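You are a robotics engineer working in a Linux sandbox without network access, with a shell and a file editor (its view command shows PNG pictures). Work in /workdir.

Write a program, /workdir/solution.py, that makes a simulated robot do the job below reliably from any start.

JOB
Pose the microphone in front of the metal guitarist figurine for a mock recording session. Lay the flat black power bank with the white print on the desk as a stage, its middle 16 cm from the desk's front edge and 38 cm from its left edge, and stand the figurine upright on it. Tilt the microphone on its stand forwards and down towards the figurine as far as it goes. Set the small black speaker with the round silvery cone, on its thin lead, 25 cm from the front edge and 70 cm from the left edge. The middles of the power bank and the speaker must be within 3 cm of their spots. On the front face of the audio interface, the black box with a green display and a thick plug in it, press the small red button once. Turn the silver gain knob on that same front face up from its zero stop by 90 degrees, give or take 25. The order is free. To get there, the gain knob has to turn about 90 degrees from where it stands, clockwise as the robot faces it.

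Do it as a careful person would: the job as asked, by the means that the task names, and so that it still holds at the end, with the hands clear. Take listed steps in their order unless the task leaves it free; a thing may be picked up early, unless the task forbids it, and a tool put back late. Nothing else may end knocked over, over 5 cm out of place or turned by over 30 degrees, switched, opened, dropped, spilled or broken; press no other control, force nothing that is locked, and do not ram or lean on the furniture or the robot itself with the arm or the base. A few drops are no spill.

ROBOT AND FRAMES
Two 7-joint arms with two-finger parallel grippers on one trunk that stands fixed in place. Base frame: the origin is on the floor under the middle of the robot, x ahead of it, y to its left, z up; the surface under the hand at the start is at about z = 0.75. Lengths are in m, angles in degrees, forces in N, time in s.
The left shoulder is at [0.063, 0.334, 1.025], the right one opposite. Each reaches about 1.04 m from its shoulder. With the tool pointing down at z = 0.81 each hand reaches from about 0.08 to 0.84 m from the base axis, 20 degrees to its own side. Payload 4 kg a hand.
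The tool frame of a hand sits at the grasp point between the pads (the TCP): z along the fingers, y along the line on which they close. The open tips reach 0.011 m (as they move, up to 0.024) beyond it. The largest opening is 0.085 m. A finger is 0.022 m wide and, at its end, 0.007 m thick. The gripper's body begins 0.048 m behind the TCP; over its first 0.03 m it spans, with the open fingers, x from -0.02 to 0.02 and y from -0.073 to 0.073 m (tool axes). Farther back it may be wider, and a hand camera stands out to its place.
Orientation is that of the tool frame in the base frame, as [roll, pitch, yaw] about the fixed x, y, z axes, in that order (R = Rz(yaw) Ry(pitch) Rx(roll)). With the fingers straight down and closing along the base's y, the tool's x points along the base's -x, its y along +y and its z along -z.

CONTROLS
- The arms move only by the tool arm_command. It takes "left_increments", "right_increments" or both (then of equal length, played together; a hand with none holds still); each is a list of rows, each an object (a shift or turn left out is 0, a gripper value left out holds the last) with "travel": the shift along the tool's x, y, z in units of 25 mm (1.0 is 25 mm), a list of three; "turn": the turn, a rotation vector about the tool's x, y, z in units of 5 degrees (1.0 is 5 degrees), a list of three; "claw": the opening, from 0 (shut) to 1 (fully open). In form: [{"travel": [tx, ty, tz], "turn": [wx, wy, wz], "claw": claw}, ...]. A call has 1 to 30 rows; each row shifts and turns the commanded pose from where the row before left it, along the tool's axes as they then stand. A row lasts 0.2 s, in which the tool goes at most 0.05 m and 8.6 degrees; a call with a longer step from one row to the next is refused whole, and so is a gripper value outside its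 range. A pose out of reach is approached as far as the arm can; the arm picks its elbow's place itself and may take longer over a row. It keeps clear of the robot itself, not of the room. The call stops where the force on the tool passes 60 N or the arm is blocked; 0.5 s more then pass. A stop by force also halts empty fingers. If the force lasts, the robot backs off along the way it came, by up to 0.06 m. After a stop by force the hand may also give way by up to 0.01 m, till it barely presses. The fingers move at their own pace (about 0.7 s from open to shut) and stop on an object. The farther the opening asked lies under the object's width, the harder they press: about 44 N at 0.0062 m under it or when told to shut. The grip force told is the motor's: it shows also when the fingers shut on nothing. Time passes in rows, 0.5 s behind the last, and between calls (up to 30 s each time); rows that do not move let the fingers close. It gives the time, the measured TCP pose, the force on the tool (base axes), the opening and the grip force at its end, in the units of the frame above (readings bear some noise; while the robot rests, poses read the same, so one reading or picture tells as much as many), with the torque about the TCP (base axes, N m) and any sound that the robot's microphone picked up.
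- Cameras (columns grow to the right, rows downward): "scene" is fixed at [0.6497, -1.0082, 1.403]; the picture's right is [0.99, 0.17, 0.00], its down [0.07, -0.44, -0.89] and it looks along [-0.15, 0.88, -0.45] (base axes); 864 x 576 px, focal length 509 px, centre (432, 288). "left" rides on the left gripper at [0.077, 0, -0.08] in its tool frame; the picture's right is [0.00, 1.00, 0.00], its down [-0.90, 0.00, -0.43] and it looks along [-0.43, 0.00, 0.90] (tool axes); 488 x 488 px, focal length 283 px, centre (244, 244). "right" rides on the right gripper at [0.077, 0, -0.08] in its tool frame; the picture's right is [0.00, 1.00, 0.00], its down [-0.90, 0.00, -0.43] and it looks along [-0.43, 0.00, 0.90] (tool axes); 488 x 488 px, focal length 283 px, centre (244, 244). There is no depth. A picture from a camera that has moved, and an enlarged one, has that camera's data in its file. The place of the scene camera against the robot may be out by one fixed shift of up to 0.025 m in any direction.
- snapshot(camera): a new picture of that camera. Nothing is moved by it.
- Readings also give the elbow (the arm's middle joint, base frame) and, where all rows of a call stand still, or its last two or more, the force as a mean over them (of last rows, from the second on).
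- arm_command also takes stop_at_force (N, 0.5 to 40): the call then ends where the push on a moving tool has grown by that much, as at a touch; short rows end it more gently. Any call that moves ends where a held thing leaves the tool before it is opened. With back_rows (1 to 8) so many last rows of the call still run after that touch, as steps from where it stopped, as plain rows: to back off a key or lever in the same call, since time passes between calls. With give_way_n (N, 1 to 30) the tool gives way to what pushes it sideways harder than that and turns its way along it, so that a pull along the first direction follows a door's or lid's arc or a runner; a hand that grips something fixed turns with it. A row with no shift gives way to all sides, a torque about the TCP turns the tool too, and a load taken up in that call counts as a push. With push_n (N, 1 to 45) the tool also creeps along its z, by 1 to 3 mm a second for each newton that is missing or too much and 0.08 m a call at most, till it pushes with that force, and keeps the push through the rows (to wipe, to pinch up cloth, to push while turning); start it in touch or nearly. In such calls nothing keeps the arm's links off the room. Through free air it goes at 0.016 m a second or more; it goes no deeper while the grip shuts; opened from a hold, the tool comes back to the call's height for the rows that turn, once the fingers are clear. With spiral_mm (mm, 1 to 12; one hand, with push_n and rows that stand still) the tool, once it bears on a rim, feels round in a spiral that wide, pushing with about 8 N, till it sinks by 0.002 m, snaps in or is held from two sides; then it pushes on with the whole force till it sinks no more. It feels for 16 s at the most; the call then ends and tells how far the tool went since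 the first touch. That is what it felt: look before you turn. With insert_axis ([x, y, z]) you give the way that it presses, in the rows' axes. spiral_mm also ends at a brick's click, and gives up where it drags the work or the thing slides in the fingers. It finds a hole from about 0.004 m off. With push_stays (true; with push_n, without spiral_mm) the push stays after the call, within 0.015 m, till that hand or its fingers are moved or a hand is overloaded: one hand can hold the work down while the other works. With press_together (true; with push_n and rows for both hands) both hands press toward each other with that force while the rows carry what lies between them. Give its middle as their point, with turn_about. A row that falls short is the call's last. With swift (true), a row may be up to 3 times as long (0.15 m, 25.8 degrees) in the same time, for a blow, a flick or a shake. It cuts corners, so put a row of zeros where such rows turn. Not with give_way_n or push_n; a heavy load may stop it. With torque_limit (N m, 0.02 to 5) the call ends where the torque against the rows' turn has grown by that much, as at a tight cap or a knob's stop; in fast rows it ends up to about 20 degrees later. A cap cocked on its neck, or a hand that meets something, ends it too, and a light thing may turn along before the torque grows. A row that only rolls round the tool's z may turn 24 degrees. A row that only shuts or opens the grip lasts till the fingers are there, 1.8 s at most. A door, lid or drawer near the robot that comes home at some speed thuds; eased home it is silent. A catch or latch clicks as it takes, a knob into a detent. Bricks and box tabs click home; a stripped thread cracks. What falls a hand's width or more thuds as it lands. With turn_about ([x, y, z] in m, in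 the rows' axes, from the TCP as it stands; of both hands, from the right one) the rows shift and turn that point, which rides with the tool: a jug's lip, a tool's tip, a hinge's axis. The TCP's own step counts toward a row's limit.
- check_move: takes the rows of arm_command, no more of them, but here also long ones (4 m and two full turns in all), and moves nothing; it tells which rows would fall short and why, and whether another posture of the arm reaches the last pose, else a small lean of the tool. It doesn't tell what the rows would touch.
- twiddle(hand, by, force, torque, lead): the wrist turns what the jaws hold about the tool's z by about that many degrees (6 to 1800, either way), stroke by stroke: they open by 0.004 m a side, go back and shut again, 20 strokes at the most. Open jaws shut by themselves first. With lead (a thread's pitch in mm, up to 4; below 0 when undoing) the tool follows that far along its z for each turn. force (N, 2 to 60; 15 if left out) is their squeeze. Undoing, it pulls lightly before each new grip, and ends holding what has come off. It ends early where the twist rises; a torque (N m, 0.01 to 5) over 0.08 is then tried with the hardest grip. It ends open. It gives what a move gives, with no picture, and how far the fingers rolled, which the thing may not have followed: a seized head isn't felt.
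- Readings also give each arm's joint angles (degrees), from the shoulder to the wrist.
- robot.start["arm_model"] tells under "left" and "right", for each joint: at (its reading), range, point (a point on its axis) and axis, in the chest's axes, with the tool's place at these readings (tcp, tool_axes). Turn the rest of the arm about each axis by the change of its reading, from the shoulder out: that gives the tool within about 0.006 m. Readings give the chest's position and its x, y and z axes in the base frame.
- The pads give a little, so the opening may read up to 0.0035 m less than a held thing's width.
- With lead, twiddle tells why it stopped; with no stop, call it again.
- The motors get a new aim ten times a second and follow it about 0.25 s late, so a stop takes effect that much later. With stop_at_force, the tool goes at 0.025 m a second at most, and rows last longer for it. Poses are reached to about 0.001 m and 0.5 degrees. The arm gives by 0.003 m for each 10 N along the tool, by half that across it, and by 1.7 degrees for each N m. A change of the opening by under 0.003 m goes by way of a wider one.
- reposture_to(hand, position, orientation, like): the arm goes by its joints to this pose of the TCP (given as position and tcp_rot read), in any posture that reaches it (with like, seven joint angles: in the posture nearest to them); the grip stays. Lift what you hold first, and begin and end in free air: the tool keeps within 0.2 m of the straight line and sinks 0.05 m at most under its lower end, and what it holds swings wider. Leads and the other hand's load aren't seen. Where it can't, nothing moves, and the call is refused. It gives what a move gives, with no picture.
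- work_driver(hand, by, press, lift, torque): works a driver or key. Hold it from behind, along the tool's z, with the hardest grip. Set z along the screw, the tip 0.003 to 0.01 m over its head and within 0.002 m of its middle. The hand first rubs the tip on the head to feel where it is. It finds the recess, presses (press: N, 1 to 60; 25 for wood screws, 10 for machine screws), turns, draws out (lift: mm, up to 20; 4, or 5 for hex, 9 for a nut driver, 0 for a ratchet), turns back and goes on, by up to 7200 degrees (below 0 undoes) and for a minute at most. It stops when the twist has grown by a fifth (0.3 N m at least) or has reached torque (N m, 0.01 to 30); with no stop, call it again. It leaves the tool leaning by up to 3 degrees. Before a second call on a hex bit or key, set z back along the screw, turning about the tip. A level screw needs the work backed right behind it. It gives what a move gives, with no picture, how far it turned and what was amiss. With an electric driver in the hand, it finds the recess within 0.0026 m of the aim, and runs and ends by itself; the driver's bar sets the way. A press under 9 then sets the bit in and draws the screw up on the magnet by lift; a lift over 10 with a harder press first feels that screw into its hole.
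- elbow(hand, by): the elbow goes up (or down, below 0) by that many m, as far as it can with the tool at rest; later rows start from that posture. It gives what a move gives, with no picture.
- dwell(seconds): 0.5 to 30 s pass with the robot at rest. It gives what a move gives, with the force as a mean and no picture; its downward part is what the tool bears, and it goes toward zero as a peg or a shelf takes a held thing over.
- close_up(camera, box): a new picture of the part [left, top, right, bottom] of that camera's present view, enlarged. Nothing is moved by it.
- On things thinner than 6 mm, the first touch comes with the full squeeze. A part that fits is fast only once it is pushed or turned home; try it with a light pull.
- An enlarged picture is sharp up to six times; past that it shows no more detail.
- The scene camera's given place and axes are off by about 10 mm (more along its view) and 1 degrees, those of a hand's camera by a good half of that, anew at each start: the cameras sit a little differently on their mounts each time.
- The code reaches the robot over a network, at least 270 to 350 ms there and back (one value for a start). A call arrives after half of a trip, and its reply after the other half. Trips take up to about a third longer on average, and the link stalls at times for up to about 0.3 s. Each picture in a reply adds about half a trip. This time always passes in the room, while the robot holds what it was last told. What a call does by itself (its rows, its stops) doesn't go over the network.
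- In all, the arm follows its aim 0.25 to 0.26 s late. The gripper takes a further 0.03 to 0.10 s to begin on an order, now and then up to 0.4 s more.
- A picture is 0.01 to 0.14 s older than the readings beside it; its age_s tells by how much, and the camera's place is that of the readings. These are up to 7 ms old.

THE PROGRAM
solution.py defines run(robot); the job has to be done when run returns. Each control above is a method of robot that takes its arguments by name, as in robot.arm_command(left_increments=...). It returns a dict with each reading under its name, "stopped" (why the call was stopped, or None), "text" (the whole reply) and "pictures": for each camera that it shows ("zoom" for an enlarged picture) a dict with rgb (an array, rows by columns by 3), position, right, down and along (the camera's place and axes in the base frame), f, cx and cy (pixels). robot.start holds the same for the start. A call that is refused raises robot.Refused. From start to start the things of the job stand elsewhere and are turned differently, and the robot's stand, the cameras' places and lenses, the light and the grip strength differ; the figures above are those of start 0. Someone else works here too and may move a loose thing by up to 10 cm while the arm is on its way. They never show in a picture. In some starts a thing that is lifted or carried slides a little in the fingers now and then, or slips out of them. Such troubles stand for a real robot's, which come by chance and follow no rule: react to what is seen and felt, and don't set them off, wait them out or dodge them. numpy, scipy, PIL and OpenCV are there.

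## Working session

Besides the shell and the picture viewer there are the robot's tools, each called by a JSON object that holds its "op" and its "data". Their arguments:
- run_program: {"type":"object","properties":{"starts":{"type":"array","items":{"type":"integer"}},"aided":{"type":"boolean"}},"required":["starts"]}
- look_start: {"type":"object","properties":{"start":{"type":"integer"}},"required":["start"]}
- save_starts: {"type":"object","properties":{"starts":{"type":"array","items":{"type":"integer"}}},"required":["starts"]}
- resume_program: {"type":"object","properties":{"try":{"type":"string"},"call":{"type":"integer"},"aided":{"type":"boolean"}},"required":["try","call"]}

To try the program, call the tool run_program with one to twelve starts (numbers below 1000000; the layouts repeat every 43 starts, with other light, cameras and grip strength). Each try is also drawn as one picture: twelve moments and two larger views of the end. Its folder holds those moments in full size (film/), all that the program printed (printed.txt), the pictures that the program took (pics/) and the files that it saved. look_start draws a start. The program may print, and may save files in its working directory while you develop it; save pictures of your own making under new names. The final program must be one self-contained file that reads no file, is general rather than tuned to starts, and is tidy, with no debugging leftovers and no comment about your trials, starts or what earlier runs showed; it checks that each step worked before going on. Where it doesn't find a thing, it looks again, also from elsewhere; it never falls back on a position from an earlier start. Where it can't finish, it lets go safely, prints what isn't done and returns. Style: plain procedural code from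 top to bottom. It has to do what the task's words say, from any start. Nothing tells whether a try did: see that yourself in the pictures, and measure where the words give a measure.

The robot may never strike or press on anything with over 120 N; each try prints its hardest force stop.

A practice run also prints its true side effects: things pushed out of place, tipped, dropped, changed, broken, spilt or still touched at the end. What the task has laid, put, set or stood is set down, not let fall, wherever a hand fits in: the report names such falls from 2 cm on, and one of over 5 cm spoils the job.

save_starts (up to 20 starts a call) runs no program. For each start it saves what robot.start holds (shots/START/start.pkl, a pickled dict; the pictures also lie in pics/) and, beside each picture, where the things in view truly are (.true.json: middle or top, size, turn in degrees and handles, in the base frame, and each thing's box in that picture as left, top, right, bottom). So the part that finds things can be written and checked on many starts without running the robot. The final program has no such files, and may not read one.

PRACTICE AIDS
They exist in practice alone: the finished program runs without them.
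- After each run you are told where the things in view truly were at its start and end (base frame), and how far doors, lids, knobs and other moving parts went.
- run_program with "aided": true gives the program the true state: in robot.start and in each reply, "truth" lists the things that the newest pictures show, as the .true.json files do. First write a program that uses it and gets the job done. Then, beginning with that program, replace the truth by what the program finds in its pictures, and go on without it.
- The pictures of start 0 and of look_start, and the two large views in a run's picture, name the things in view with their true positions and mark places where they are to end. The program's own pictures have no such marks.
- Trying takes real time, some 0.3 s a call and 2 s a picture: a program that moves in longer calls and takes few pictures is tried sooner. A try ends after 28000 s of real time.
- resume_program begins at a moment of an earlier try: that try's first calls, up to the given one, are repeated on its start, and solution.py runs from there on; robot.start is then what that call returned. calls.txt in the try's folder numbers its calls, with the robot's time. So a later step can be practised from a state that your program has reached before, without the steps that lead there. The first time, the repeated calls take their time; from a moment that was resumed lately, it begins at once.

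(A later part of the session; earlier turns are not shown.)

{"op": "run_program", "data": {"starts": [1,5,11], "aided": true}}

```text
start 1: the program ran to its end; ended at 390 s after 242 calls; force stops 0; side effects: none; picture: runs/009_start1/film.png
truly, at the start (base frame, m): power bank middle [0.411, -0.012, 0.76], turned -90.0 degrees; desk front strip top [0.405, -0.3, 0.75], turned -90.0 degrees; guitarist figurine middle [0.452, -0.163, 0.839], turned -147.0 degrees; microphone middle [0.806, 0.195, 1.135], turned to -20.0 degrees (shut -25.0, open 25.0); gain knob middle [0.891, -0.103, 0.774], turned to 0.0 degrees (shut 0.0, open 270.0); small speaker middle [0.622, -0.339, 0.758], turned 106.0 degrees
truly, at the end (base frame, m): power bank middle [0.42, 0.184, 0.76], turned -180.0 degrees; desk front strip top [0.405, -0.3, 0.75], turned -90.0 degrees; guitarist figurine middle [0.424, 0.192, 0.859], turned 65.0 degrees; microphone middle [0.758, 0.18, 1.103], turned to 25.0 degrees (shut -25.0, open 25.0); phantom power button middle [0.898, -0.123, 0.774], slid to -0.0 (shut 0.0, open 0.003); gain knob middle [0.891, -0.102, 0.774], turned to 88.3 degrees (shut 0.0, open 270.0); small speaker middle [0.511, -0.136, 0.758], turned 106.0 degrees; white wiring sheet middle [0.67, 0.288, 0.814], its own corners [[0.563, 0.358, 0.82], [0.64, 0.168, 0.78], [0.778, 0.22, 0.798], [0.699, 0.409, 0.846]], 100% lying open; white test notes sheet middle [0.646, 0.246, 0.802], its own corners [[0.54, 0.318, 0.806], [0.615, 0.124, 0.778], [0.753, 0.176, 0.785], [0.677, 0.366, 0.836]], 100% lying open; stubby screwdriver middle [0.6, -0.51, 0.766], turned 20.0 degrees; microphone lead middle [0.814, 0.242, 0.968]; space key middle [0.729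, -0.403, 0.775], slid to -0.0 (shut 0.0, open 0.004); head thumb screw middle [0.822, 0.178, 1.03], turned to 0.0 degrees (shut 0.0, open 180.0); left alt key middle [0.72, -0.332, 0.775], slid to -0.0 (shut 0.0, open 0.004); system key middle [0.717, -0.309, 0.775], slid to -0.0 (shut 0.0, open 0.004); v key middle [0.745, -0.379, 0.775], slid to -0.0 (shut 0.0, open 0.004)
truly, parts that move: microphone turns from -25 (shut) to 25 (open) degrees: -20 at the start, -20 to 25 on the way, 25 at the end; gain knob turns from 0 (shut) to 270 (open) degrees: 0 at the start, 0 to 88.3 on the way, 88.3 at the end; head thumb screw turns from 0 (shut) to 180 (open) degrees: 0 at the start, 0 to 0 on the way, 0 at the end; microphone pole slides from 0 (shut) to 60 (open) mm: -0 at the start, -0 to -0 on the way, -0 at the end; mute button slides from 0 (shut) to 3 (open) mm: -0 at the start, -0 to -0 on the way, -0 at the end; space key slides from 0 (shut) to 4 (open) mm: -0 at the start, -0 to -0 on the way, -0 at the end; left alt key slides from 0 (shut) to 4 (open) mm: -0 at the start, -0 to -0 on the way, -0 at the end; system key slides from 0 (shut) to 4 (open) mm: -0 at the start, -0 to -0 on the way, -0 at the end
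Trouble in arrange things: the figurine is not where it was
Trouble in arrange things: the right hand fell short
Trouble in arrange things: the figurine is not where it was
Trouble in arrange things: stopped in row 4 (left hand): the arm was blocked (hand on the other arm); the commanded pose is now the measured one
Trouble in turn gain up: the right hand fell short
The job is done.

start 5: the program ran to its end; ended at 396 s after 226 calls; force stops 0; side effects: none; picture: runs/009_start5/film.png
truly, at the start (base frame, m): power bank middle [0.398, -0.034, 0.76], turned -90.0 degrees; desk front strip top [0.405, -0.3, 0.75], turned -90.0 degrees; guitarist figurine middle [0.404, -0.139, 0.839], turned 4.0 degrees; microphone middle [0.806, 0.195, 1.135], turned to -20.0 degrees (shut -25.0, open 25.0); gain knob middle [0.891, -0.103, 0.774], turned to 0.0 degrees (shut 0.0, open 270.0); small speaker middle [0.657, -0.205, 0.758], turned -99.0 degrees
truly, at the end (base frame, m): power bank middle [0.419, 0.184, 0.76], turned 180.0 degrees; desk front strip top [0.405, -0.3, 0.75], turned -90.0 degrees; guitarist figurine middle [0.404, -0.139, 0.839], turned 4.0 degrees; microphone middle [0.758, 0.18, 1.103], turned to 25.0 degrees (shut -25.0, open 25.0); phantom power button middle [0.899, -0.124, 0.774], slid to -0.0 (shut 0.0, open 0.003); gain knob middle [0.891, -0.103, 0.774], turned to 91.1 degrees (shut 0.0, open 270.0); small speaker middle [0.657, -0.205, 0.758], turned -99.0 degrees; caps lock key middle [0.753, -0.285, 0.776], slid to -0.0 (shut 0.0, open 0.004); left shift key middle [0.735, -0.292, 0.776], slid to -0.0 (shut 0.0, open 0.004); a key middle [0.756, -0.311, 0.776], slid to -0.0 (shut 0.0, open 0.004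); tab key middle [0.771, -0.281, 0.777], slid to -0.0 (shut 0.0, open 0.004); q key middle [0.774, -0.304, 0.777], slid to -0.0 (shut 0.0, open 0.004); left control key middle [0.715, -0.285, 0.775], slid to -0.0 (shut 0.0, open 0.004); z key middle [0.738, -0.323, 0.775], slid to -0.0 (shut 0.0, open 0.004); system key middle [0.717, -0.309, 0.775], slid to -0.0 (shut 0.0, open 0.004); s key middle [0.758, -0.33, 0.776], slid to -0.0 (shut 0.0, open 0.004)
truly, parts that move: microphone turns from -25 (shut) to 25 (open) degrees: -20 at the start, -20 to 25 on the way, 25 at the end; gain knob turns from 0 (shut) to 270 (open) degrees: 0 at the start, 0 to 91.1 on the way, 91.1 at the end; head thumb screw turns from 0 (shut) to 180 (open) degrees: 0 at the start, 0 to 0 on the way, 0 at the end; microphone pole slides from 0 (shut) to 60 (open) mm: -0 at the start, -0 to -0 on the way, -0 at the end; mute button slides from 0 (shut) to 3 (open) mm: -0 at the start, -0 to -0 on the way, -0 at the end; system key slides from 0 (shut) to 4 (open) mm: -0 at the start, -0 to -0 on the way, -0 at the end; left control key slides from 0 (shut) to 4 (open) mm: -0 at the start, -0 to -0 on the way, -0 at the end; left shift key slides from 0 (shut) to 4 (open) mm: -0 at the start, -0 to -0 on the way, -0 at the end
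Trouble in arrange things: the figurine is not where it was
Trouble in arrange things: the right hand fell short
Trouble in arrange things: the figurine is not where it was
Trouble in arrange things: the right hand fell short
Trouble in arrange things: the figurine is not where it was
Trouble in arrange things: the figurine is not where it was
Trouble in arrange things: the right hand fell short
Trouble in arrange things: the figurine is not where it was
Not done: arrange things: the figurine is not where it was

start 11: the program ran to its end; ended at 408 s after 242 calls; force stops 0; side effects: none; picture: runs/009_start11/film.png
truly, at the start (base frame, m): power bank middle [0.381, 0.024, 0.76], turned -90.0 degrees; desk front strip top [0.355, -0.3, 0.75], turned -90.0 degrees; guitarist figurine middle [0.366, -0.099, 0.839], turned 2.0 degrees; microphone middle [0.756, 0.195, 1.135], turned to -20.0 degrees (shut -25.0, open 25.0); phantom power button middle [0.849, -0.124, 0.774], slid to -0.0 (shut 0.0, open 0.003); gain knob middle [0.841, -0.103, 0.774], turned to 0.0 degrees (shut 0.0, open 270.0); small speaker middle [0.519, -0.159, 0.758], turned -173.0 degrees
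truly, at the end (base frame, m): power bank middle [0.375, 0.184, 0.76], turned -180.0 degrees; desk front strip top [0.355, -0.3, 0.75], turned -90.0 degrees; guitarist figurine middle [0.38, 0.194, 0.859], turned 66.0 degrees; microphone middle [0.708, 0.18, 1.103], turned to 25.0 degrees (shut -25.0, open 25.0); phantom power button middle [0.848, -0.125, 0.774], slid to -0.0 (shut 0.0, open 0.003); gain knob middle [0.84, -0.104, 0.774], turned to 92.3 degrees (shut 0.0, open 270.0); small speaker middle [0.461, -0.134, 0.758], turned -173.0 degrees; microphone lead middle [0.764, 0.242, 0.968]; head thumb screw middle [0.772, 0.178, 1.03], turned to 0.0 degrees (shut 0.0, open 180.0); white wiring sheet middle [0.62, 0.288, 0.814], its own corners [[0.513, 0.358, 0.82], [0.59, 0.168, 0.78], [0.728, 0.22, 0.798], [0.649, 0.409, 0.846]], 100% lying open; white test notes sheet middle [0.596, 0.246, 0.802], its own corners [[0.49, 0.318, 0.806], [0.565, 0.124, 0.778], [0.703, 0.176, 0.785], [0.627, 0.366, 0.836]], 100% lying open; microphone pole middle [0.769, 0.2, 0.952], slid to -0.0 (shut 0.0, open 0.06); orange paper sheet middle [0.688, 0.301, 0.819], its own corners [[0.579, 0.367, 0.834], [0.661, 0.18, 0.785], [0.798, 0.235, 0.803], [0.715, 0.422, 0.85]], 100% lying open; space key middle [0.679, -0.403, 0.775], slid to -0.0 (shut 0.0, open 0.004); red tin lid middle [0.604, 0.267, 0.77], turned -72.0 degrees; left alt key middle [0.67, -0.332, 0.775], slid to -0.0 (shut 0.0, open 0.004)
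truly, parts that move: microphone turns from -25 (shut) to 25 (open) degrees: -20 at the start, -20 to 25 on the way, 25 at the end; phantom power button slides from 0 (shut) to 3 (open) mm: -0 at the start, -0 to -0 on the way, -0 at the end; gain knob turns from 0 (shut) to 270 (open) degrees: 0 at the start, 0 to 92.3 on the way, 92.3 at the end; head thumb screw turns from 0 (shut) to 180 (open) degrees: 0 at the start, 0 to 0 on the way, 0 at the end; microphone pole slides from 0 (shut) to 60 (open) mm: -0 at the start, -0 to -0 on the way, -0 at the end; mute button slides from 0 (shut) to 3 (open) mm: -0 at the start, -0 to -0 on the way, -0 at the end; space key slides from 0 (shut) to 4 (open) mm: -0 at the start, -0 to -0 on the way, -0 at the end; left alt key slides from 0 (shut) to 4 (open) mm: -0 at the start, -0 to -0 on the way, -0 at the end
The job is done.
```

```bash
cd /workdir; cut -c1-260 runs/009_start1/log.txt | head -130
```

```text
1 3 get_bearings l [0.4604, 0.3009, 1.1504] F [-0.4, -0.1, -0.6] w 0.0851 q [14, 12, 13, 74, -3, 95, 89] e [0.15, 0.31, 1.44] p[0.411,-0.012,0.76]-90/0 g[0.452,-0.163,0.839]-147/0 mi-20.0 ga0.0 s[0.622,-0.339,0.758]106/0  
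2 PIC 002_get_bearings.pkl
3 7 get_bearings r [0.4604, -0.2998, 1.1503] F [0.2, 0.2, -0.7] w 0.0851 q [15, 12, 14, 74, -3, 95, 89] e [0.15, -0.31, 1.43]   
4 PIC 004_get_bearings.pkl
5 11 lookout_views/go_to_lookout l [0.4383, 0.0792, 1.1212] F [0.1, -0.4, -0.2] w 0.0851 q [46, 20, 19, 69, -6, 92, -28] e [0.16, 0.23, 1.42]   
6 PIC 006_get_bearings-lookout_views.pkl
7 13 lookout_views/go_to_lookout l [0.4805, 0.32, 1.1197] F [-0.1, 0.0, 0.2] w 0.0851 q [19, 15, 25, 77, -6, 90, 6] e [0.17, 0.3, 1.43]   
8 PIC 008_get_bearings-lookout_views.pkl
9 17 lookout_views/go_to_lookout r [0.4397, -0.1208, 1.1199] F [0.3, -0.6, -0.4] w 0.0851 q [43, 17, 20, 74, -6, 90, -24] e [0.15, -0.25, 1.43]   
10 PIC 010_get_bearings-lookout_views.pkl
11 20 lookout_views/go_to_lookout r [0.561, -0.3978, 1.1186] F [-0.1, 0.3, 0.0] w 0.0851 q [11, 16, 28, 78, -12, 74, 18] e [0.18, -0.32, 1.43]   
12 PIC 012_get_bearings-lookout_views.pkl
   FIND fingers 4 ([-0.0052, 0.0018, 0.0117, 0.0], [0.7, 0.73]) 0.5s
   FIND fingers 4 ([0.0047, 0.0044, -0.0018, 0.0], [0.67, 0.61]) 0.7s
    DESK_CORNER [0.2585, 0.564, 0.75, 0.096]
13 25 lookout_views/go_to_lookout l [0.44, 0.0824, 1.1194] F [-0.4, 0.5, -0.5] w 0.0851 q [45, 19, 18, 70, -6, 92, -28] e [0.17, 0.24, 1.42]   
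14 PIC 014_survey-lookout_views.pkl
15 28 lookout_views/go_to_lookout l [0.4799, 0.3194, 1.1179] F [-0.8, 1.3, 0.7] w 0.0851 q [21, 15, 28, 77, -7, 90, 6] e [0.17, 0.29, 1.43]   
16 PIC 016_survey-lookout_views.pkl
17 32 lookout_views/go_to_lookout r [0.4411, -0.122, 1.1221] F [0.3, 0.2, 1.1] w 0.0851 q [42, 16, 19, 74, -5, 91, -24] e [0.15, -0.25, 1.43]   
18 PIC 018_survey-lookout_views.pkl
19 34 lookout_views/go_to_lookout r [0.5632, -0.3988, 1.1179] F [-0.1, -0.4, -0.2] w 0.0851 q [11, 17, 30, 77, -13, 74, 18] e [0.18, -0.31, 1.43]   
20 PIC 020_survey-lookout_views.pkl
   FIND power bank 4 ([0.4101, -0.0121, 0.75, -180.3331], [0.72]) 3.6s
   FIND figurine 4 None 0.5s
   FIND figurine 4 ([0.7405, -0.2911, 0.75, 4.7816], [0.39, 0.27, 0.15]) 8.0s
   FIND speaker 4 ([0.6213, -0.3391, 0.75, 106.0817], [0.48, 0.85]) 2.6s
21 48 carry/pick l [0.4123, -0.0136, 0.9985] F [-0.5, -1.2, -0.6] w 0.0851 q [52, 27, 12, 80, -6, 74, -17] e [0.18, 0.18, 1.4]   
22 49 carry/pick l [0.412, -0.014, 1.0005] F [0.0, -0.5, -0.5] w 0.0851 q [55, 27, 17, 80, -8, 74, -38] e [0.18, 0.17, 1.4]   
23 PIC 023_pick-check_place.pkl
   FIND power bank 1 ([0.4094, -0.0119, 0.75, -179.8576], [0.79]) 0.3s
24 52 carry/pick l [0.4082, -0.012, 0.808] F [-0.3, 0.4, 0.3] w 0.0851 q [53, 40, 14, 97, -13, 44, -33] e [0.23, 0.11, 1.34]   
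25 PIC 025_pick-check_place.pkl
   FIND power bank 1 ([0.4108, -0.0124, 0.75, -359.9203], [0.84]) 0.3s
26 54 pick/claw l [0.4082, -0.0119, 0.808] F [1.0, 1.3, 0.1] w 0.0851 q [53, 40, 14, 97, -13, 44, -33] e [0.23, 0.11, 1.34]   
27 55 carry/pick l [0.4101, -0.0126, 0.8056] F [0.2, 1.4, -1.2] w 0.0851 q [53, 41, 14, 97, -13, 44, -33] e [0.23, 0.11, 1.34]   
28 57 carry/pick l [0.4114, -0.0128, 0.769] F [0.3, 0.3, -0.4] w 0.0851 q [52, 45, 13, 98, -14, 39, -32] e [0.25, 0.1, 1.32]   
29 58 pick/settle l [0.4106, -0.0127, 0.7716] F [0.4, 0.7, 0.5] w 0.0851 q [52, 44, 13, 98, -14, 39, -32] e [0.25, 0.1, 1.32]   
30 60 pick/claw l [0.4106, -0.0125, 0.7714] F [0.4, 0.6, 0.6] w 0.0661 q [52, 44, 13, 98, -14, 39, -32] e [0.24, 0.1, 1.32] p[0.411,-0.013,0.76]-90/0 g[0.452,-0.163,0.839]-147/0 mi-20.0 ga0.0 s[0.622,-0.339,0.758]106/0  
31 61 carry/bring l [0.4107, -0.0124, 0.7853] F [-1.1, 0.0, -1.8] w 0.0661 q [52, 43, 13, 97, -14, 41, -32] e [0.24, 0.11, 1.33] p[0.411,-0.012,0.774]-90/0 g[0.452,-0.163,0.839]-147/0 mi-20.0 ga0.0 s[0.622,-0.339,0.758]106/0  
32 65 carry/bring l [0.4192, 0.185, 0.7864] F [-0.2, -0.4, -2.7] w 0.0661 q [12, 36, -14, 117, 16, 30, 53] e [0.3, 0.28, 1.37] p[0.419,0.185,0.775]-180/0 g[0.452,-0.163,0.839]-147/0 mi-20.0 ga0.0 s[0.622,-0.339,0.758]106/0  
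33 66 carry/bring l [0.4197, 0.185, 0.7859] F [-0.2, 0.1, -2.1] w 0.0661 q [12, 36, -14, 117, 16, 30, 53] e [0.3, 0.28, 1.37] p[0.42,0.184,0.775]-180/0 g[0.452,-0.163,0.839]-147/0 mi-20.0 ga0.0 s[0.622,-0.339,0.758]106/0  
34 69 bring/set_down l [0.42, 0.1843, 0.7717] F [0.1, 0.0, -2.5] w 0.0661 q [13, 38, -13, 117, 17, 27, 52] e [0.31, 0.28, 1.36] p[0.42,0.184,0.76]-180/0 g[0.452,-0.163,0.839]-147/0 mi-20.0 ga0.0 s[0.622,-0.339,0.758]106/0 stopped in row 11 (left hand): the for
35 70 carry/claw l [0.4201, 0.1843, 0.7718] F [0.4, -0.4, -0.5] w 0.0854 q [13, 38, -13, 117, 17, 27, 52] e [0.31, 0.28, 1.36]   
36 72 carry/rise l [0.4202, 0.183, 0.8365] F [0.0, -0.3, 0.5] w 0.0854 q [10, 30, -17, 114, 14, 38, 55] e [0.26, 0.3, 1.39]   
37 73 carry/rise l [0.4203, 0.1858, 1.0006] F [-0.2, 0.5, -0.4] w 0.0854 q [5, 15, -22, 99, 6, 67, 62] e [0.17, 0.33, 1.43]   
38 74 carry/claw l [0.4207, 0.1856, 0.9999] F [0.0, -0.5, -0.6] w 0.0854 q [5, 15, -22, 99, 6, 67, 62] e [0.17, 0.33, 1.43]   
39 77 arrange_things/carry l [0.4193, 0.1848, 0.9998] F [0.3, 0.9, -0.3] w 0.0854 q [13, 14, -10, 100, 2, 66, -2] e [0.16, 0.31, 1.43]   
40 79 lookout_views/go_to_lookout l [0.4397, 0.0806, 1.1175] F [0.5, -0.1, -1.2] w 0.0854 q [27, 20, -9, 69, 3, 91, -36] e [0.19, 0.27, 1.42]   
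41 PIC 041_survey-lookout_views.pkl
42 82 lookout_views/go_to_lookout l [0.4753, 0.3182, 1.12] F [0.4, -0.4, -0.4] w 0.0854 q [1, 14, -1, 77, 0, 89, -2] e [0.16, 0.33, 1.43]   
43 PIC 043_survey-lookout_views.pkl
44 85 lookout_views/go_to_lookout r [0.438, -0.1203, 1.1189] F [0.8, 0.3, 0.0] w 0.0851 q [42, 16, 18, 74, -4, 90, -25] e [0.15, -0.26, 1.43]   
45 PIC 045_survey-lookout_views.pkl
46 88 lookout_views/go_to_lookout r [0.5636, -0.3956, 1.1183] F [0.0, -0.2, 0.3] w 0.0851 q [11, 17, 28, 77, -12, 75, 18] e [0.18, -0.31, 1.43]   
47 PIC 047_survey-lookout_views.pkl
   FIND power bank 4 ([0.4189, 0.184, 0.75, -449.1808], [0.67]) 0.4s
   FIND figurine 4 None 0.3s
   FIND figurine 4 ([0.7408, -0.2911, 0.75, 5.7296], [0.45, 0.25, 0.13]) 0.7s
   FIND speaker 4 ([0.6215, -0.3387, 0.75, 106.3004], [0.5, 0.85]) 0.5s
48 94 carry/pick r [0.7187, -0.2965, 1.0014] F [0.4, 0.4, -1.0] w 0.0851 q [7, 56, 23, 25, -19, 100, 6] e [0.41, -0.29, 1.26]   
49 97 carry/pick r [0.7401, -0.2952, 1.0004] F [0.0, 0.0, -0.4] w 0.0851 q [5, 66, 85, 2, -84, 113, 3] e [0.45, -0.31, 1.19]   
50 PIC 050_pick-check_place.pkl
   FIND figurine 1 ([0.7898, -0.2825, 0.75, -171.4275], [0.46, 0.22, 0.28]) 0.2s
51 99 carry/claw r [0.7401, -0.295, 1.0009] F [0.1, 0.1, 1.2] w 0.0705 q [5, 66, 85, 2, -84, 113, 3] e [0.45, -0.31, 1.19]   
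52 101 carry/claw r [0.7401, -0.295, 1.0009] F [0.3, -1.0, -0.5] w 0.085 q [5, 66, 85, 2, -84, 113, 3] e [0.45, -0.31, 1.19]   
53 102 arrange_things/carry r [0.7402, -0.2949, 0.9999] F [-0.1, -0.5, -0.2] w 0.085 q [5, 66, 85, 2, -84, 113, 3] e [0.45, -0.31, 1.19]   
54 105 lookout_views/go_to_lookout l [0.443, 0.0812, 1.1214] F [-0.3, -1.1, 0.1] w 0.0854 q [27, 20, -9, 68, 3, 92, -36] e [0.19, 0.27, 1.42]   
55 PIC 055_survey-lookout_views.pkl
56 107 lookout_views/go_to_lookout l [0.4796, 0.3198, 1.1198] F [-0.2, -0.2, -0.4] w 0.0854 q [0, 14, -1, 76, 0, 90, -1] e [0.17, 0.34, 1.43]   
57 PIC 057_survey-lookout_views.pkl
58 111 lookout_views/go_to_lookout r [0.4314, -0.13, 1.1153] F [-0.3, 0.4, -0.5] w 0.085 q [78, 38, 98, 79, -39, 103, 13] e [0.13, -0.08, 1.36]   
59 114 lookout_views/go_to_lookout l [0.4398, 0.0808, 1.121] F [0.2, -0.6, -0.4] w 0.0854 q [27, 20, -9, 69, 3, 92, -36] e [0.19, 0.27, 1.42]   
60 PIC 060_survey-lookout_views.pkl
61 116 lookout_views/go_to_lookout l [0.4805, 0.3214, 1.1198] F [-0.7, 0.5, 0.6] w 0.0854 q [0, 15, -1, 76, 0, 90, -1] e [0.17, 0.34, 1.43]   
62 PIC 062_survey-lookout_views.pkl
63 118 lookout_views/go_to_lookout r [0.4394, -0.1209, 1.1196] F [-0.2, 0.0, 0.3] w 0.085 q [75, 38, 94, 75, -39, 105, 9] e [0.14, -0.08, 1.36]   
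64 PIC 064_survey-lookout_views.pkl
65 120 lookout_views/go_to_lookout r [0.5602, -0.4008, 1.124] F [0.7, -0.6, 0.0] w 0.085 q [38, 31, 86, 78, -42, 87, 41] e [0.24, -0.2, 1.38]   
66 PIC 066_survey-lookout_views.pkl
   FIND power bank 4 ([0.4194, 0.1842, 0.75, -629.8154], [0.71]) 0.4s
   FIND figurine 4 None 0.4s
   FIND figurine 4 ([0.7412, -0.2912, 0.75, 4.7885], [0.41, 0.26, 0.13]) 0.8s
   FIND speaker 4 ([0.6222, -0.3389, 0.75, 106.9322], [0.52, 0.86]) 0.5s
67 125 carry/pick r [0.7174, -0.2927, 0.9962] F [0.3, 0.1, -0.1] w 0.085 q [16, 60, 66, 29, -55, 105, 15] e [0.42, -0.24, 1.23]   
68 127 carry/pick r [0.74, -0.2921, 0.9971] F [-0.6, -0.8, -0.3] w 0.085 q [5, 66, 72, 2, -70, 113, 2] e [0.45, -0.31, 1.19]   
69 PIC 069_pick-check_place.pkl
   FIND figurine 1 ([0.7902, -0.2812, 0.75, -172.5615], [0.55, 0.2, 0.25]) 0.3s
70 129 carry/claw r [0.74, -0.2918, 0.9971] F [-0.1, 0.1, 1.0] w 0.0705 q [5, 66, 72, 2, -70, 113, 2] e [0.45, -0.31, 1.19]   
71 130 carry/claw r [0.74, -0.2918, 0.9971] F [-0.1, -1.0, 0.7] w 0.0855 q [5, 66, 72, 2, -70, 113, 2] e [0.45, -0.31, 1.19]   
72 131 arrange_things/carry r [0.739, -0.2916, 0.9972] F [0.5, -1.1, 0.2] w 0.0855 q [5, 66, 71, 2, -70, 113, 1] e [0.45, -0.31, 1.19]   
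73 134 lookout_views/go_to_lookout l [0.44, 0.0779, 1.1196] F [0.3, 0.8, 0.1] w 0.0854 q [27, 20, -10, 69, 3, 92, -36] e [0.19, 0.27, 1.42]   
74 PIC 074_survey-lookout_views.pkl
75 138 lookout_views/go_to_lookout l [0.4807, 0.3204, 1.1185] F [0.1, -0.6, 0.2] w 0.0854 q [0, 15, -1, 76, 0, 89, -1] e [0.17, 0.33, 1.43]   
76 PIC 076_survey-lookout_views.pkl
77 141 lookout_views/go_to_lookout r [0.4409, -0.1181, 1.1235] F [-0.1, 0.3, 0.1] w 0.0855 q [75, 36, 92, 74, -38, 104, 7] e [0.14, -0.09, 1.36]   
78 PIC 078_survey-lookout_views.pkl
79 144 lookout_views/go_to_lookout r [0.56, -0.4041, 1.1183] F [-0.4, 0.4, -0.8] w 0.0855 q [38, 31, 84, 78, -40, 86, 40] e [0.24, -0.2, 1.38]   
80 PIC 080_survey-lookout_views.pkl
   FIND power bank 4 ([0.419, 0.1838, 0.75, -809.6126], [0.68]) 0.4s
   FIND figurine 4 None 0.3s
   FIND figurine 4 None 0.7s
   FIND figurine 4 ([0.4601, -0.1581, 0.75, -122.278], [0.31, 0.54, 0.29]) 4.7s
   FIND speaker 4 ([0.6214, -0.3382, 0.75, 106.5415], [0.49, 0.82]) 0.5s
81 154 carry/pick r [0.4615, -0.1569, 1.0005] F [0.7, 0.7, 0.0] w 0.0855 q [69, 34, 76, 92, -34, 80, 51] e [0.16, -0.11, 1.37]   
82 155 carry/pick r [0.4609, -0.1575, 1.0003] F [0.0, 0.0, 0.2] w 0.0855 q [67, 31, 70, 92, -30, 78, 65] e [0.16, -0.13, 1.38]   
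83 PIC 083_pick-check_place.pkl
   FIND figurine 1 ([0.4606, -0.1595, 0.75, -122.5643], [0.32, 0.41, 0.34]) 0.2s
84 157 carry/pick r [0.4608, -0.1591, 0.9509] F [-0.3, 0.0, 0.0] w 0.0855 q [66, 35, 68, 98, -34, 71, 68] e [0.17, -0.11, 1.37]   
85 PIC 085_pick-check_place.pkl
   FIND figurine 1 ([0.4603, -0.1592, 0.75, -121.7687], [0.31, 0.59, 0.32]) 0.2s
86 159 pick/claw r [0.4607, -0.1589, 0.9514] F [1.2, -0.5, 0.3] w 0.0708 q [66, 35, 68, 98, -34, 71, 68] e [0.17, -0.11, 1.36]   
87 160 carry/pick r [0.4607, -0.1589, 0.9514] F [0.5, -0.6, -1.3] w 0.0708 q [66, 35, 68, 98, -34, 71, 69] e [0.17, -0.11, 1.37]   
88 162 carry/pick r [0.4597, -0.1585, 0.9142] F [0.0, -0.4, 0.0] w 0.0702 q [64, 38, 66, 102, -37, 66, 71] e [0.18, -0.1, 1.36]   
89 163 pick/settle r [0.4606, -0.1589, 0.917] F [0.4, 0.1, 0.1] w 0.0702 q [64, 37, 66, 101, -37, 66, 71] e [0.18, -0.1, 1.36]   
90 165 pick/claw r [0.4605, -0.1588, 0.9169] F [-0.8, -0.1, 1.0] w 0.0277 q [64, 37, 66, 101, -37, 66, 71] e [0.18, -0.1, 1.36]   
91 166 carry/bring r [0.4596, -0.1596, 0.9557] F [0.0, -0.3, -3.3] w 0.0277 q [66, 34, 69, 98, -34, 72, 69] e [0.17, -0.11, 1.37] p[0.42,0.184,0.76]-180/0 g[0.451,-0.164,0.877]-147/0 mi-20.0 ga0.0 s[0.622,-0.339,0.758]106/0  
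92 172 carry/bring r [0.4182, 0.1829, 0.9555] F [-0.6, 0.3, -2.3] w 0.0277 q [79, 64, 86, 51, -68, 103, -116] e [0.14, 0.04, 1.2] p[0.42,0.184,0.76]-180/0 g[0.424,0.191,0.877]65/0 mi-20.0 ga0.0 s[0.622,-0.339,0.758]106/0  
93 PIC 093_bring-check_place.pkl
   FIND power bank 1 ([0.4194, 0.1845, 0.75, -989.8831], [0.61]) 0.3s
94 174 carry/bring r [0.4205, 0.1837, 0.9534] F [0.6, 0.1, -4.3] w 0.0277 q [78, 65, 86, 50, -68, 103, -116] e [0.14, 0.04, 1.2] p[0.42,0.184,0.76]-180/0 g[0.425,0.192,0.875]65/0 mi-20.0 ga0.0 s[0.622,-0.339,0.758]106/0  
95 174 bring/settle r [0.4188, 0.1842, 0.9547] F [0.1, 0.1, -2.8] w 0.0277 q [79, 65, 86, 50, -68, 103, -116] e [0.15, 0.04, 1.2] p[0.42,0.184,0.76]-180/0 g[0.424,0.192,0.877]65/0 mi-20.0 ga0.0 s[0.622,-0.339,0.758]106/0  
96 177 bring/set_down r [0.419, 0.1841, 0.9369] F [0.5, 0.1, -2.4] w 0.0277 q [80, 66, 87, 53, -69, 102, -115] e [0.14, 0.05, 1.19] p[0.42,0.184,0.76]-180/0 g[0.424,0.192,0.859]65/0 mi-20.0 ga0.0 s[0.622,-0.339,0.758]106/0 stopped in row 11 (right hand): the f
97 179 carry/claw r [0.419, 0.1842, 0.9372] F [0.4, -0.4, -0.3] w 0.0701 q [80, 66, 87, 53, -69, 102, -115] e [0.14, 0.05, 1.19]   
98 181 carry/rise r [0.4195, 0.1849, 0.9991] F [0.4, -0.4, -0.6] w 0.0701 q [76, 61, 83, 43, -65, 107, -121] e [0.16, 0.03, 1.22]   
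99 182 carry/rise r [0.4196, 0.1852, 0.999] F [-0.1, 0.2, -0.2] w 0.0701 q [76, 61, 83, 43, -65, 107, -121] e [0.16, 0.03, 1.22]   
100 183 carry/claw r [0.4196, 0.1852, 0.999] F [0.0, -0.1, 0.9] w 0.0855 q [76, 61, 83, 43, -65, 107, -121] e [0.16, 0.03, 1.22]   
101 188 arrange_things/carry r [0.4187, 0.1856, 1.0002] F [0.4, -0.4, -0.2] w 0.0855 q [74, 56, 67, 42, -51, 101, 20] e [0.17, 0.01, 1.26]   
102 190 lookout_views/go_to_lookout l [0.4794, 0.2984, 1.1344] F [0.0, 1.2, 1.8] w 0.0858 q [3, 14, -1, 74, 0, 91, -6] e [0.16, 0.33, 1.44]  stopped in row 4 (left hand): the arm was blocked (hand on the other arm); the commanded pose is now the measured one [
103 192 turn_gain_up/approach_panel r [0.6416, -0.1516, 1.0199] F [0.6, 0.6, -0.2] w 0.0855 q [68, 43, 84, 99, -67, 51, 32] e [0.18, -0.07, 1.33]   ['stops so far: 1']
```

```bash
cd /workdir; grep -v PIC runs/009_start11/log.txt | sed -n '/turn_gain_up/,$p' | sed -E 's/[pgs]\[[-0-9.,]*\][-0-9]*\/[0-9]* ?//g' | cut -c1-230 | head -112
```

```text
133 242 turn_gain_up/approach_panel r [0.5915, -0.1567, 1.0472] F [0.0, -0.9, 0.1] w 0.0853 q [39, 15, 16, 99, 16, 36, -35] e [0.15, -0.26, 1.43]   
   FIND interface 1 ([0.8468, -0.1012, 0.75, 8.8587], [0.71, 0.62, 0.42]) 0.3s
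135 246 turn_gain_up/approach_panel r [0.7131, -0.1223, 0.8728] F [0.8, 0.4, -0.1] w 0.0853 q [41, 45, 29, 106, 18, -16, -39] e [0.29, -0.14, 1.32]   
   FIND interface 1 ([0.8464, -0.1019, 0.75, 9.163], [0.79, 0.75, 0.56]) 0.2s
138 249 approach_panel/claw r [0.7132, -0.1225, 0.8728] F [0.1, -0.5, -0.7] w 0.0242 q [41, 45, 29, 106, 18, -16, -39] e [0.29, -0.14, 1.32]   
139 252 turn_gain_up/approach_panel r [0.7771, -0.1118, 0.7933] F [-0.2, 0.0, 0.2] w 0.0242 q [33, 57, 22, 91, 20, -13, -40] e [0.36, -0.14, 1.25]   
   FIND interface 1 ([0.8474, -0.1018, 0.75, 9.2592], [0.75, 0.52, 0.44]) 0.1s
    POINTER_ANGLE 226
143 255 turn_gain_up/twist_knob r [0.8035, -0.1083, 0.7857] F [0.2, 0.3, 0.6] w 0.0242 q [35, 61, 24, 83, 19, -6, -39] e [0.36, -0.13, 1.23]   
144 257 turn_gain_up/twist_knob r [0.8178, -0.1055, 0.7864] F [0.3, -0.5, 0.0] w 0.0242 q [33, 62, 22, 80, 20, -4, -39] e [0.38, -0.13, 1.22]   
145 258 twist_knob/settle r [0.8201, -0.1058, 0.7855] F [0.0, 0.4, -0.2] w 0.0242 q [33, 62, 22, 79, 20, -4, -39] e [0.37, -0.14, 1.22]   
146 260 twist_knob/claw r [0.82, -0.1053, 0.7855] F [-0.7, -0.2, 0.7] w 0.0148 q [33, 62, 22, 79, 20, -4, -39] e [0.37, -0.14, 1.22]   
147 262 turn_gain_up/twist_knob r [0.82, -0.1105, 0.7849] F [0.7, -1.6, -1.0] w 0.0148 q [-1, 63, -19, 81, 35, -11, -39] e [0.44, -0.34, 1.21] mi-20.0 ph-0.0 ga27.8  
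148 263 twist_knob/claw r [0.82, -0.1104, 0.7849] F [-0.2, -0.8, -0.6] w 0.0225 q [-1, 63, -19, 81, 35, -11, -39] e [0.44, -0.34, 1.21] mi-20.0 ph-0.0 ga27.7  
149 265 turn_gain_up/twist_knob r [0.8202, -0.106, 0.7871] F [-0.1, 0.7, 0.8] w 0.0225 q [32, 61, 21, 79, 18, -3, -36] e [0.38, -0.14, 1.22]   
150 266 twist_knob/settle r [0.8189, -0.1047, 0.7845] F [0.0, -0.2, 0.1] w 0.0225 q [33, 62, 22, 79, 18, -3, -37] e [0.37, -0.14, 1.22]   
151 268 twist_knob/claw r [0.8188, -0.1055, 0.7841] F [-0.5, -0.5, -0.5] w 0.0148 q [33, 62, 22, 79, 18, -3, -37] e [0.37, -0.13, 1.22] mi-20.0 ph-0.0 ga28.7  
152 270 turn_gain_up/twist_knob r [0.8191, -0.1096, 0.7834] F [-0.2, 0.1, -0.1] w 0.0148 q [0, 63, -18, 81, 36, -12, -41] e [0.44, -0.33, 1.21] mi-20.0 ph-0.0 ga59.2  
153 271 twist_knob/claw r [0.8192, -0.11, 0.7834] F [-0.1, 0.0, 0.5] w 0.0226 q [0, 63, -18, 81, 36, -12, -41] e [0.44, -0.33, 1.21] mi-20.0 ph-0.0 ga59.1  
154 274 turn_gain_up/twist_knob r [0.8179, -0.1062, 0.7845] F [0.1, -0.2, -0.3] w 0.0226 q [33, 62, 22, 79, 19, -3, -38] e [0.38, -0.13, 1.22]   
155 276 twist_knob/settle r [0.82, -0.1042, 0.7847] F [0.8, 0.1, 0.2] w 0.0226 q [33, 62, 22, 79, 19, -3, -38] e [0.38, -0.13, 1.22]   
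156 277 twist_knob/claw r [0.8203, -0.105, 0.7848] F [0.8, -1.4, 0.3] w 0.0147 q [33, 62, 22, 79, 19, -3, -38] e [0.38, -0.13, 1.22] mi-20.0 ph-0.0 ga60.2  
157 280 turn_gain_up/twist_knob r [0.82, -0.1095, 0.7841] F [-0.8, 1.3, -0.2] w 0.0147 q [0, 64, -19, 81, 33, -11, -38] e [0.43, -0.34, 1.21] mi-20.0 ph-0.0 ga92.3  
158 282 twist_knob/claw r [0.8209, -0.1102, 0.7844] F [-0.6, -0.1, -0.3] w 0.0229 q [-1, 64, -19, 80, 33, -11, -38] e [0.44, -0.34, 1.21]   
159 284 turn_gain_up/twist_knob r [0.8197, -0.104, 0.7863] F [-0.8, -0.4, 0.4] w 0.0229 q [33, 62, 22, 79, 17, -3, -36] e [0.37, -0.13, 1.22]   
160 286 turn_gain_up/twist_knob r [0.7794, -0.1123, 0.7952] F [-0.7, 0.2, -0.8] w 0.0229 q [32, 57, 20, 90, 17, -10, -36] e [0.36, -0.15, 1.26]   
   FIND interface 1 ([0.8462, -0.103, 0.75, 9.3485], [0.72, 0.61, 0.45]) 0.1s
    POINTER_ANGLE 320
164 290 turn_gain_up/leave_panel r [0.7503, -0.1157, 0.8238] F [-0.2, -0.3, -1.2] w 0.0229 q [34, 51, 21, 96, 16, -11, -35] e [0.34, -0.16, 1.29]   
165 292 turn_gain_up/leave_panel r [0.6336, -0.134, 1.0317] F [1.0, -0.5, 0.0] w 0.0229 q [41, 18, 21, 108, 22, 10, -34] e [0.16, -0.25, 1.42]   
166 294 leave_panel/claw r [0.6338, -0.133, 1.0317] F [0.2, -0.4, 0.4] w 0.0852 q [41, 18, 21, 108, 22, 10, -34] e [0.16, -0.24, 1.42]   
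167 296 leave_panel/go_to_lookout r [0.5577, -0.4021, 1.1192] F [-0.2, 0.3, -0.4] w 0.0852 q [-5, 15, 7, 77, -5, 73, 12] e [0.17, -0.34, 1.43]   
168 300 press_button/approach_panel r [0.5901, -0.1587, 1.0475] F [0.1, 0.5, -0.1] w 0.0852 q [28, 15, 4, 99, 21, 36, -39] e [0.16, -0.29, 1.43]   
   FIND interface 1 ([0.8466, -0.1031, 0.75, 9.7724], [0.62, 0.67, 0.5]) 0.4s
170 303 press_button/approach_panel r [0.7121, -0.1244, 0.8781] F [-0.4, 0.0, -0.1] w 0.0852 q [43, 45, 33, 106, 29, -18, -50] e [0.28, -0.13, 1.32]   
   FIND interface 1 ([0.8463, -0.1022, 0.75, 9.4384], [0.74, 0.7, 0.5]) 0.3s
173 306 approach_panel/claw r [0.712, -0.1246, 0.8777] F [0.6, -0.3, 0.4] w 0.0235 q [44, 45, 34, 106, 28, -18, -50] e [0.28, -0.13, 1.32]   
174 309 press_button/approach_panel r [0.7802, -0.1142, 0.7887] F [-0.4, 0.8, -0.3] w 0.0235 q [34, 58, 25, 90, 30, -14, -52] e [0.36, -0.13, 1.24]   
   FIND interface 1 ([0.8458, -0.1037, 0.75, 9.4596], [0.73, 0.63, 0.44]) 0.1s
    BUTTON_GLOW 30.462200164794922
178 313 press_button/claw r [0.78, -0.1141, 0.7889] F [0.4, -0.9, -0.2] w 0.0 q [34, 58, 25, 90, 30, -14, -52] e [0.36, -0.13, 1.24]   
179 314 press_button r [0.8148, -0.1298, 0.783] F [0.3, -0.1, -0.6] w 0.0 q [28, 60, 20, 83, 34, -10, -51] e [0.39, -0.16, 1.23]   
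180 316 press_button/settle r [0.8168, -0.1303, 0.7838] F [0.3, -0.3, -0.4] w 0.0 q [28, 60, 20, 83, 34, -10, -51] e [0.39, -0.16, 1.23]   
181 318 press_button r [0.81, -0.1312, 0.7845] F [0.4, 0.1, -0.6] w 0.0 q [29, 60, 21, 84, 33, -11, -51] e [0.39, -0.16, 1.24]   ['heard: click']
182 319 press_button r [0.777, -0.1157, 0.796] F [0.0, -0.1, 0.1] w 0.0 q [35, 57, 26, 91, 31, -14, -54] e [0.35, -0.13, 1.25]   
   FIND interface 1 ([0.8463, -0.1035, 0.75, 9.6234], [0.75, 0.58, 0.45]) 0.1s
    BUTTON_GLOW 200.5554962158203
186 323 press_button/leave_panel r [0.748, -0.1189, 0.8234] F [0.0, 0.5, 0.3] w 0.0 q [38, 52, 28, 97, 30, -14, -52] e [0.33, -0.13, 1.28]   
187 325 press_button/leave_panel r [0.6334, -0.1388, 1.0322] F [-0.5, 0.9, -0.7] w 0.0 q [35, 18, 15, 108, 34, 10, -44] e [0.17, -0.26, 1.43]   
188 327 leave_panel/claw r [0.6333, -0.1389, 1.032] F [1.0, 0.6, 0.8] w 0.0851 q [35, 18, 15, 108, 34, 10, -44] e [0.17, -0.26, 1.43]   
189 330 leave_panel/go_to_lookout r [0.5618, -0.3981, 1.117] F [-0.6, 0.9, -0.1] w 0.0851 q [-14, 16, -6, 77, 0, 73, 8] e [0.17, -0.37, 1.43]   
190 334 tilt_microphone/locate_microphone l [0.509, -0.016, 1.1773] F [0.5, 0.2, 0.0] w 0.0852 q [29, 18, -40, 86, 62, 69, 6] e [0.17, 0.28, 1.42]   
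   FIND microphone 1 None 0.5s
192 337 tilt_microphone/locate_microphone l [0.51, 0.144, 1.1821] F [-0.5, -0.2, -0.7] w 0.0852 q [6, -3, -32, 104, 42, 44, 29] e [0.03, 0.34, 1.44]   
   FIND microphone 2 ([0.7659, 0.1954, 0.75, 14.4199], [0.63, 0.55]) 0.8s
194 342 tilt_microphone/locate_microphone l [0.6446, 0.2629, 1.2443] F [-0.8, 0.4, -0.6] w 0.0852 q [-12, 10, -13, 76, -15, 52, 25] e [0.12, 0.35, 1.44]   
   FIND microphone 3 ([0.7701, 0.1983, 0.75, 14.7365], [0.56, 0.46]) 0.2s
196 346 tilt_microphone/head_tilt l [0.6002, 0.1562, 1.2041] F [0.4, -0.4, 0.6] w 0.0852 q [23, 11, -18, 86, 52, 59, 17] e [0.13, 0.3, 1.44]   
    HEAD_TILT 21
198 349 tilt_microphone/push_head_down l [0.6775, 0.1738, 1.2239] F [0.1, -0.3, 0.5] w 0.0852 q [16, 22, -18, 62, 39, 68, 38] e [0.21, 0.29, 1.42]   
199 350 tilt_microphone/push_head_down l [0.7363, 0.1888, 1.1581] F [-0.2, -0.2, 0.5] w 0.0852 q [13, 29, -17, 64, 40, 59, 37] e [0.26, 0.29, 1.39]   
200 352 tilt_microphone/push_head_down l [0.7224, 0.186, 1.1533] F [2.3, 0.5, 1.5] w 0.0852 q [15, 26, -15, 71, 44, 54, 32] e [0.24, 0.29, 1.41] mi-19.9 ph-0.0 ga92.3  
201 353 tilt_microphone/push_head_down l [0.7219, 0.1863, 1.1535] F [10.2, 0.8, 3.9] w 0.0852 q [15, 26, -15, 72, 45, 54, 31] e [0.24, 0.29, 1.4]   
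202 354 tilt_microphone/push_head_down l [0.7199, 0.1863, 1.1538] F [15.8, -0.3, 6.1] w 0.0858 q [15, 25, -14, 72, 45, 53, 30] e [0.23, 0.29, 1.41] mi-19.4 ph-0.0 ga92.3  
203 355 tilt_microphone/push_head_down l [0.7167, 0.1854, 1.1528] F [17.2, 1.3, 7.9] w 0.0858 q [16, 25, -14, 74, 46, 52, 28] e [0.23, 0.29, 1.41] mi-17.9 ph-0.0 ga92.3  
204 356 tilt_microphone/push_head_down l [0.7134, 0.1844, 1.1517] F [16.1, 2.3, 9.5] w 0.0858 q [16, 24, -14, 75, 47, 51, 27] e [0.23, 0.29, 1.41] mi-16.2 ph-0.0 ga92.3  
205 357 tilt_microphone/push_head_down l [0.7088, 0.1828, 1.1498] F [14.8, 1.7, 9.6] w 0.0858 q [17, 23, -13, 78, 49, 50, 25] e [0.22, 0.28, 1.41] mi-13.8 ph-0.0 ga92.3  
206 358 tilt_microphone/push_head_down l [0.7058, 0.1822, 1.1482] F [13.7, 2.5, 10.0] w 0.0858 q [17, 23, -15, 79, 51, 50, 22] e [0.22, 0.29, 1.41] mi-12.2 ph-0.0 ga92.3  
207 360 tilt_microphone/push_head_down l [0.7032, 0.181, 1.147] F [15.4, 0.5, 10.1] w 0.0858 q [17, 23, -14, 80, 52, 50, 21] e [0.22, 0.29, 1.41] mi-10.9 ph-0.0 ga92.3  
208 361 tilt_microphone/push_head_down l [0.7001, 0.1798, 1.1451] F [15.1, 0.8, 10.1] w 0.0858 q [18, 22, -14, 82, 54, 48, 19] e [0.21, 0.29, 1.42] mi-9.1 ph-0.0 ga92.3  
209 362 tilt_microphone/push_head_down l [0.6969, 0.179, 1.1433] F [14.5, 0.8, 11.7] w 0.0858 q [18, 22, -13, 83, 55, 48, 17] e [0.21, 0.29, 1.42] mi-7.3 ph-0.0 ga92.3  
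210 363 tilt_microphone/push_head_down l [0.6925, 0.1779, 1.1409] F [14.8, -0.4, 12.5] w 0.0858 q [19, 21, -13, 85, 56, 47, 15] e [0.2, 0.28, 1.42] mi-5.1 ph-0.0 ga92.3  
211 364 tilt_microphone/push_head_down l [0.6893, 0.1768, 1.1386] F [14.8, -1.2, 13.9] w 0.0858 q [20, 21, -12, 86, 59, 46, 13] e [0.2, 0.28, 1.42] mi-3.2 ph-0.0 ga92.3  
212 365 tilt_microphone/push_head_down l [0.6868, 0.176, 1.1367] F [14.5, -0.9, 13.1] w 0.0858 q [21, 20, -12, 88, 60, 45, 10] e [0.2, 0.28, 1.42] mi-1.7 ph-0.0 ga92.3  
213 366 tilt_microphone/push_head_down l [0.6845, 0.1751, 1.1348] F [15.7, -1.1, 15.1] w 0.0858 q [22, 20, -11, 89, 62, 45, 8] e [0.2, 0.28, 1.42] mi-0.4 ph-0.0 ga92.3  
214 367 tilt_microphone/push_head_down l [0.682, 0.1744, 1.1327] F [13.5, 0.7, 17.4] w 0.0858 q [22, 20, -11, 90, 64, 45, 6] e [0.2, 0.28, 1.42] mi1.3 ph-0.0 ga92.3  
215 368 tilt_microphone/push_head_down l [0.679, 0.1735, 1.1302] F [14.1, 0.1, 16.5] w 0.0858 q [23, 20, -10, 92, 66, 44, 4] e [0.19, 0.28, 1.42] mi3.3 ph-0.0 ga92.3  
216 369 tilt_microphone/push_head_down l [0.6766, 0.1726, 1.1275] F [12.1, -0.9, 17.3] w 0.0858 q [24, 20, -9, 93, 68, 44, 1] e [0.19, 0.28, 1.42] mi5.1 ph-0.0 ga92.3  
217 370 tilt_microphone/push_head_down l [0.6741, 0.172, 1.1255] F [12.0, -2.5, 18.9] w 0.0858 q [24, 20, -9, 95, 70, 43, -1] e [0.19, 0.28, 1.42] mi6.7 ph-0.0 ga92.3  
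218 372 tilt_microphone/push_head_down l [0.6714, 0.171, 1.1224] F [10.8, -0.4, 20.2] w 0.0858 q [26, 19, -8, 96, 72, 43, -4] e [0.19, 0.28, 1.42] mi8.6 ph-0.0 ga92.3  
219 373 tilt_microphone/push_head_down l [0.6683, 0.1696, 1.1195] F [9.2, -1.4, 21.2] w 0.0858 q [26, 20, -8, 97, 74, 43, -8] e [0.19, 0.27, 1.42] mi10.8 ph-0.0 ga92.3  
220 374 tilt_microphone/push_head_down l [0.6664, 0.1691, 1.1168] F [7.0, 0.1, 22.9] w 0.0858 q [27, 19, -7, 99, 77, 43, -10] e [0.19, 0.27, 1.42] mi12.3 ph-0.0 ga92.3  
221 375 tilt_microphone/push_head_down l [0.6647, 0.1681, 1.1142] F [3.8, 0.3, 23.7] w 0.0858 q [28, 20, -7, 100, 79, 43, -13] e [0.19, 0.27, 1.42] mi13.9 ph-0.0 ga92.3  
222 376 tilt_microphone/push_head_down l [0.6626, 0.1678, 1.1117] F [4.0, -0.1, 24.5] w 0.0858 q [29, 20, -7, 100, 80, 44, -15] e [0.19, 0.27, 1.42] mi15.5 ph-0.0 ga92.3  
223 377 tilt_microphone/push_head_down l [0.66, 0.1666, 1.1076] F [1.6, 0.7, 24.8] w 0.0858 q [30, 20, -6, 102, 83, 44, -18] e [0.19, 0.27, 1.42] mi17.8 ph-0.0 ga92.3  
224 378 tilt_microphone/push_head_down l [0.6576, 0.1663, 1.1016] F [1.2, -1.7, 23.8] w 0.0858 q [30, 20, -6, 103, 85, 44, -21] e [0.19, 0.26, 1.42] mi20.9 ph-0.0 ga92.3  
225 379 tilt_microphone/push_head_down l [0.658, 0.1665, 1.097] F [1.7, -0.9, 23.3] w 0.0858 q [30, 21, -6, 104, 87, 44, -23] e [0.19, 0.26, 1.42] mi22.7 ph-0.0 ga92.3  
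226 380 tilt_microphone/push_head_down l [0.6568, 0.1662, 1.0932] F [0.6, 0.1, 22.9] w 0.0858 q [31, 21, -5, 105, 88, 45, -25] e [0.19, 0.25, 1.42] mi24.6 ph-0.0 ga92.3  
227 382 tilt_microphone/push_head_down l [0.657, 0.166, 1.092] F [5.1, -1.1, 29.8] w 0.0858 q [31, 21, -5, 106, 90, 45, -28] e [0.19, 0.26, 1.42] mi25.0 ph-0.0 ga92.3  
228 383 tilt_microphone/push_head_down l [0.6577, 0.1663, 1.0917] F [5.7, -2.5, 32.3] w 0.0858 q [32, 22, -5, 106, 93, 45, -30] e [0.19, 0.25, 1.42]   
229 384 tilt_microphone/push_head_down l [0.6581, 0.1664, 1.0914] F [11.5, -2.9, 37.0] w 0.0858 q [32, 22, -5, 107, 94, 46, -32] e [0.19, 0.25, 1.42]   
230 387 tilt_microphone/push_head_down l [0.5944, 0.1516, 1.1524] F [-0.2, -0.3, -0.2] w 0.0851 q [30, 12, -12, 99, 65, 52, -1] e [0.14, 0.29, 1.44]   
231 388 tilt_microphone/head_tilt l [0.5988, 0.1524, 1.2079] F [0.3, 1.0, 0.8] w 0.0851 q [27, 11, -14, 86, 50, 59, 18] e [0.13, 0.3, 1.44]   
    HEAD_TILT 63
233 392 tilt_microphone/go_to_lookout l [0.4398, 0.0804, 1.1185] F [-0.1, -0.9, 0.2] w 0.0851 q [26, 20, -10, 69, 3, 91, -36] e [0.19, 0.27, 1.42]   
234 394 tilt_microphone/go_to_lookout l [0.4784, 0.3169, 1.1174] F [-0.5, -0.7, 0.6] w 0.0851 q [0, 14, -2, 76, 0, 89, -2] e [0.17, 0.34, 1.43]   
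235 397 lookout_views/go_to_lookout l [0.4404, 0.08, 1.1206] F [-0.2, 0.3, 0.9] w 0.0851 q [27, 20, -10, 68, 4, 92, -36] e [0.19, 0.27, 1.42]   
237 400 lookout_views/go_to_lookout l [0.4785, 0.318, 1.1185] F [-0.5, 0.1, -0.2] w 0.0851 q [0, 14, -2, 77, 0, 89, -2] e [0.16, 0.33, 1.43]   
239 403 lookout_views/go_to_lookout r [0.4427, -0.1204, 1.1164] F [-0.1, 0.5, -0.1] w 0.0851 q [18, 18, -16, 73, 5, 90, -33] e [0.18, -0.29, 1.43]   
241 407 lookout_views/go_to_lookout r [0.5621, -0.3986, 1.1231] F [-0.2, 0.7, 0.0] w 0.0851 q [-13, 16, -5, 76, -1, 74, 8] e [0.17, -0.36, 1.43]   
   FIND power bank 4 ([0.3735, 0.1828, 0.75, -809.954], [0.65]) 0.5s
   FIND figurine 4 ([0.3738, 0.1852, 0.77, 90.7049], [0.52, 0.49, 0.2]) 0.4s
   FIND speaker 4 ([0.4602, -0.1344, 0.75, -172.6609], [0.45, 0.83]) 0.4s
```

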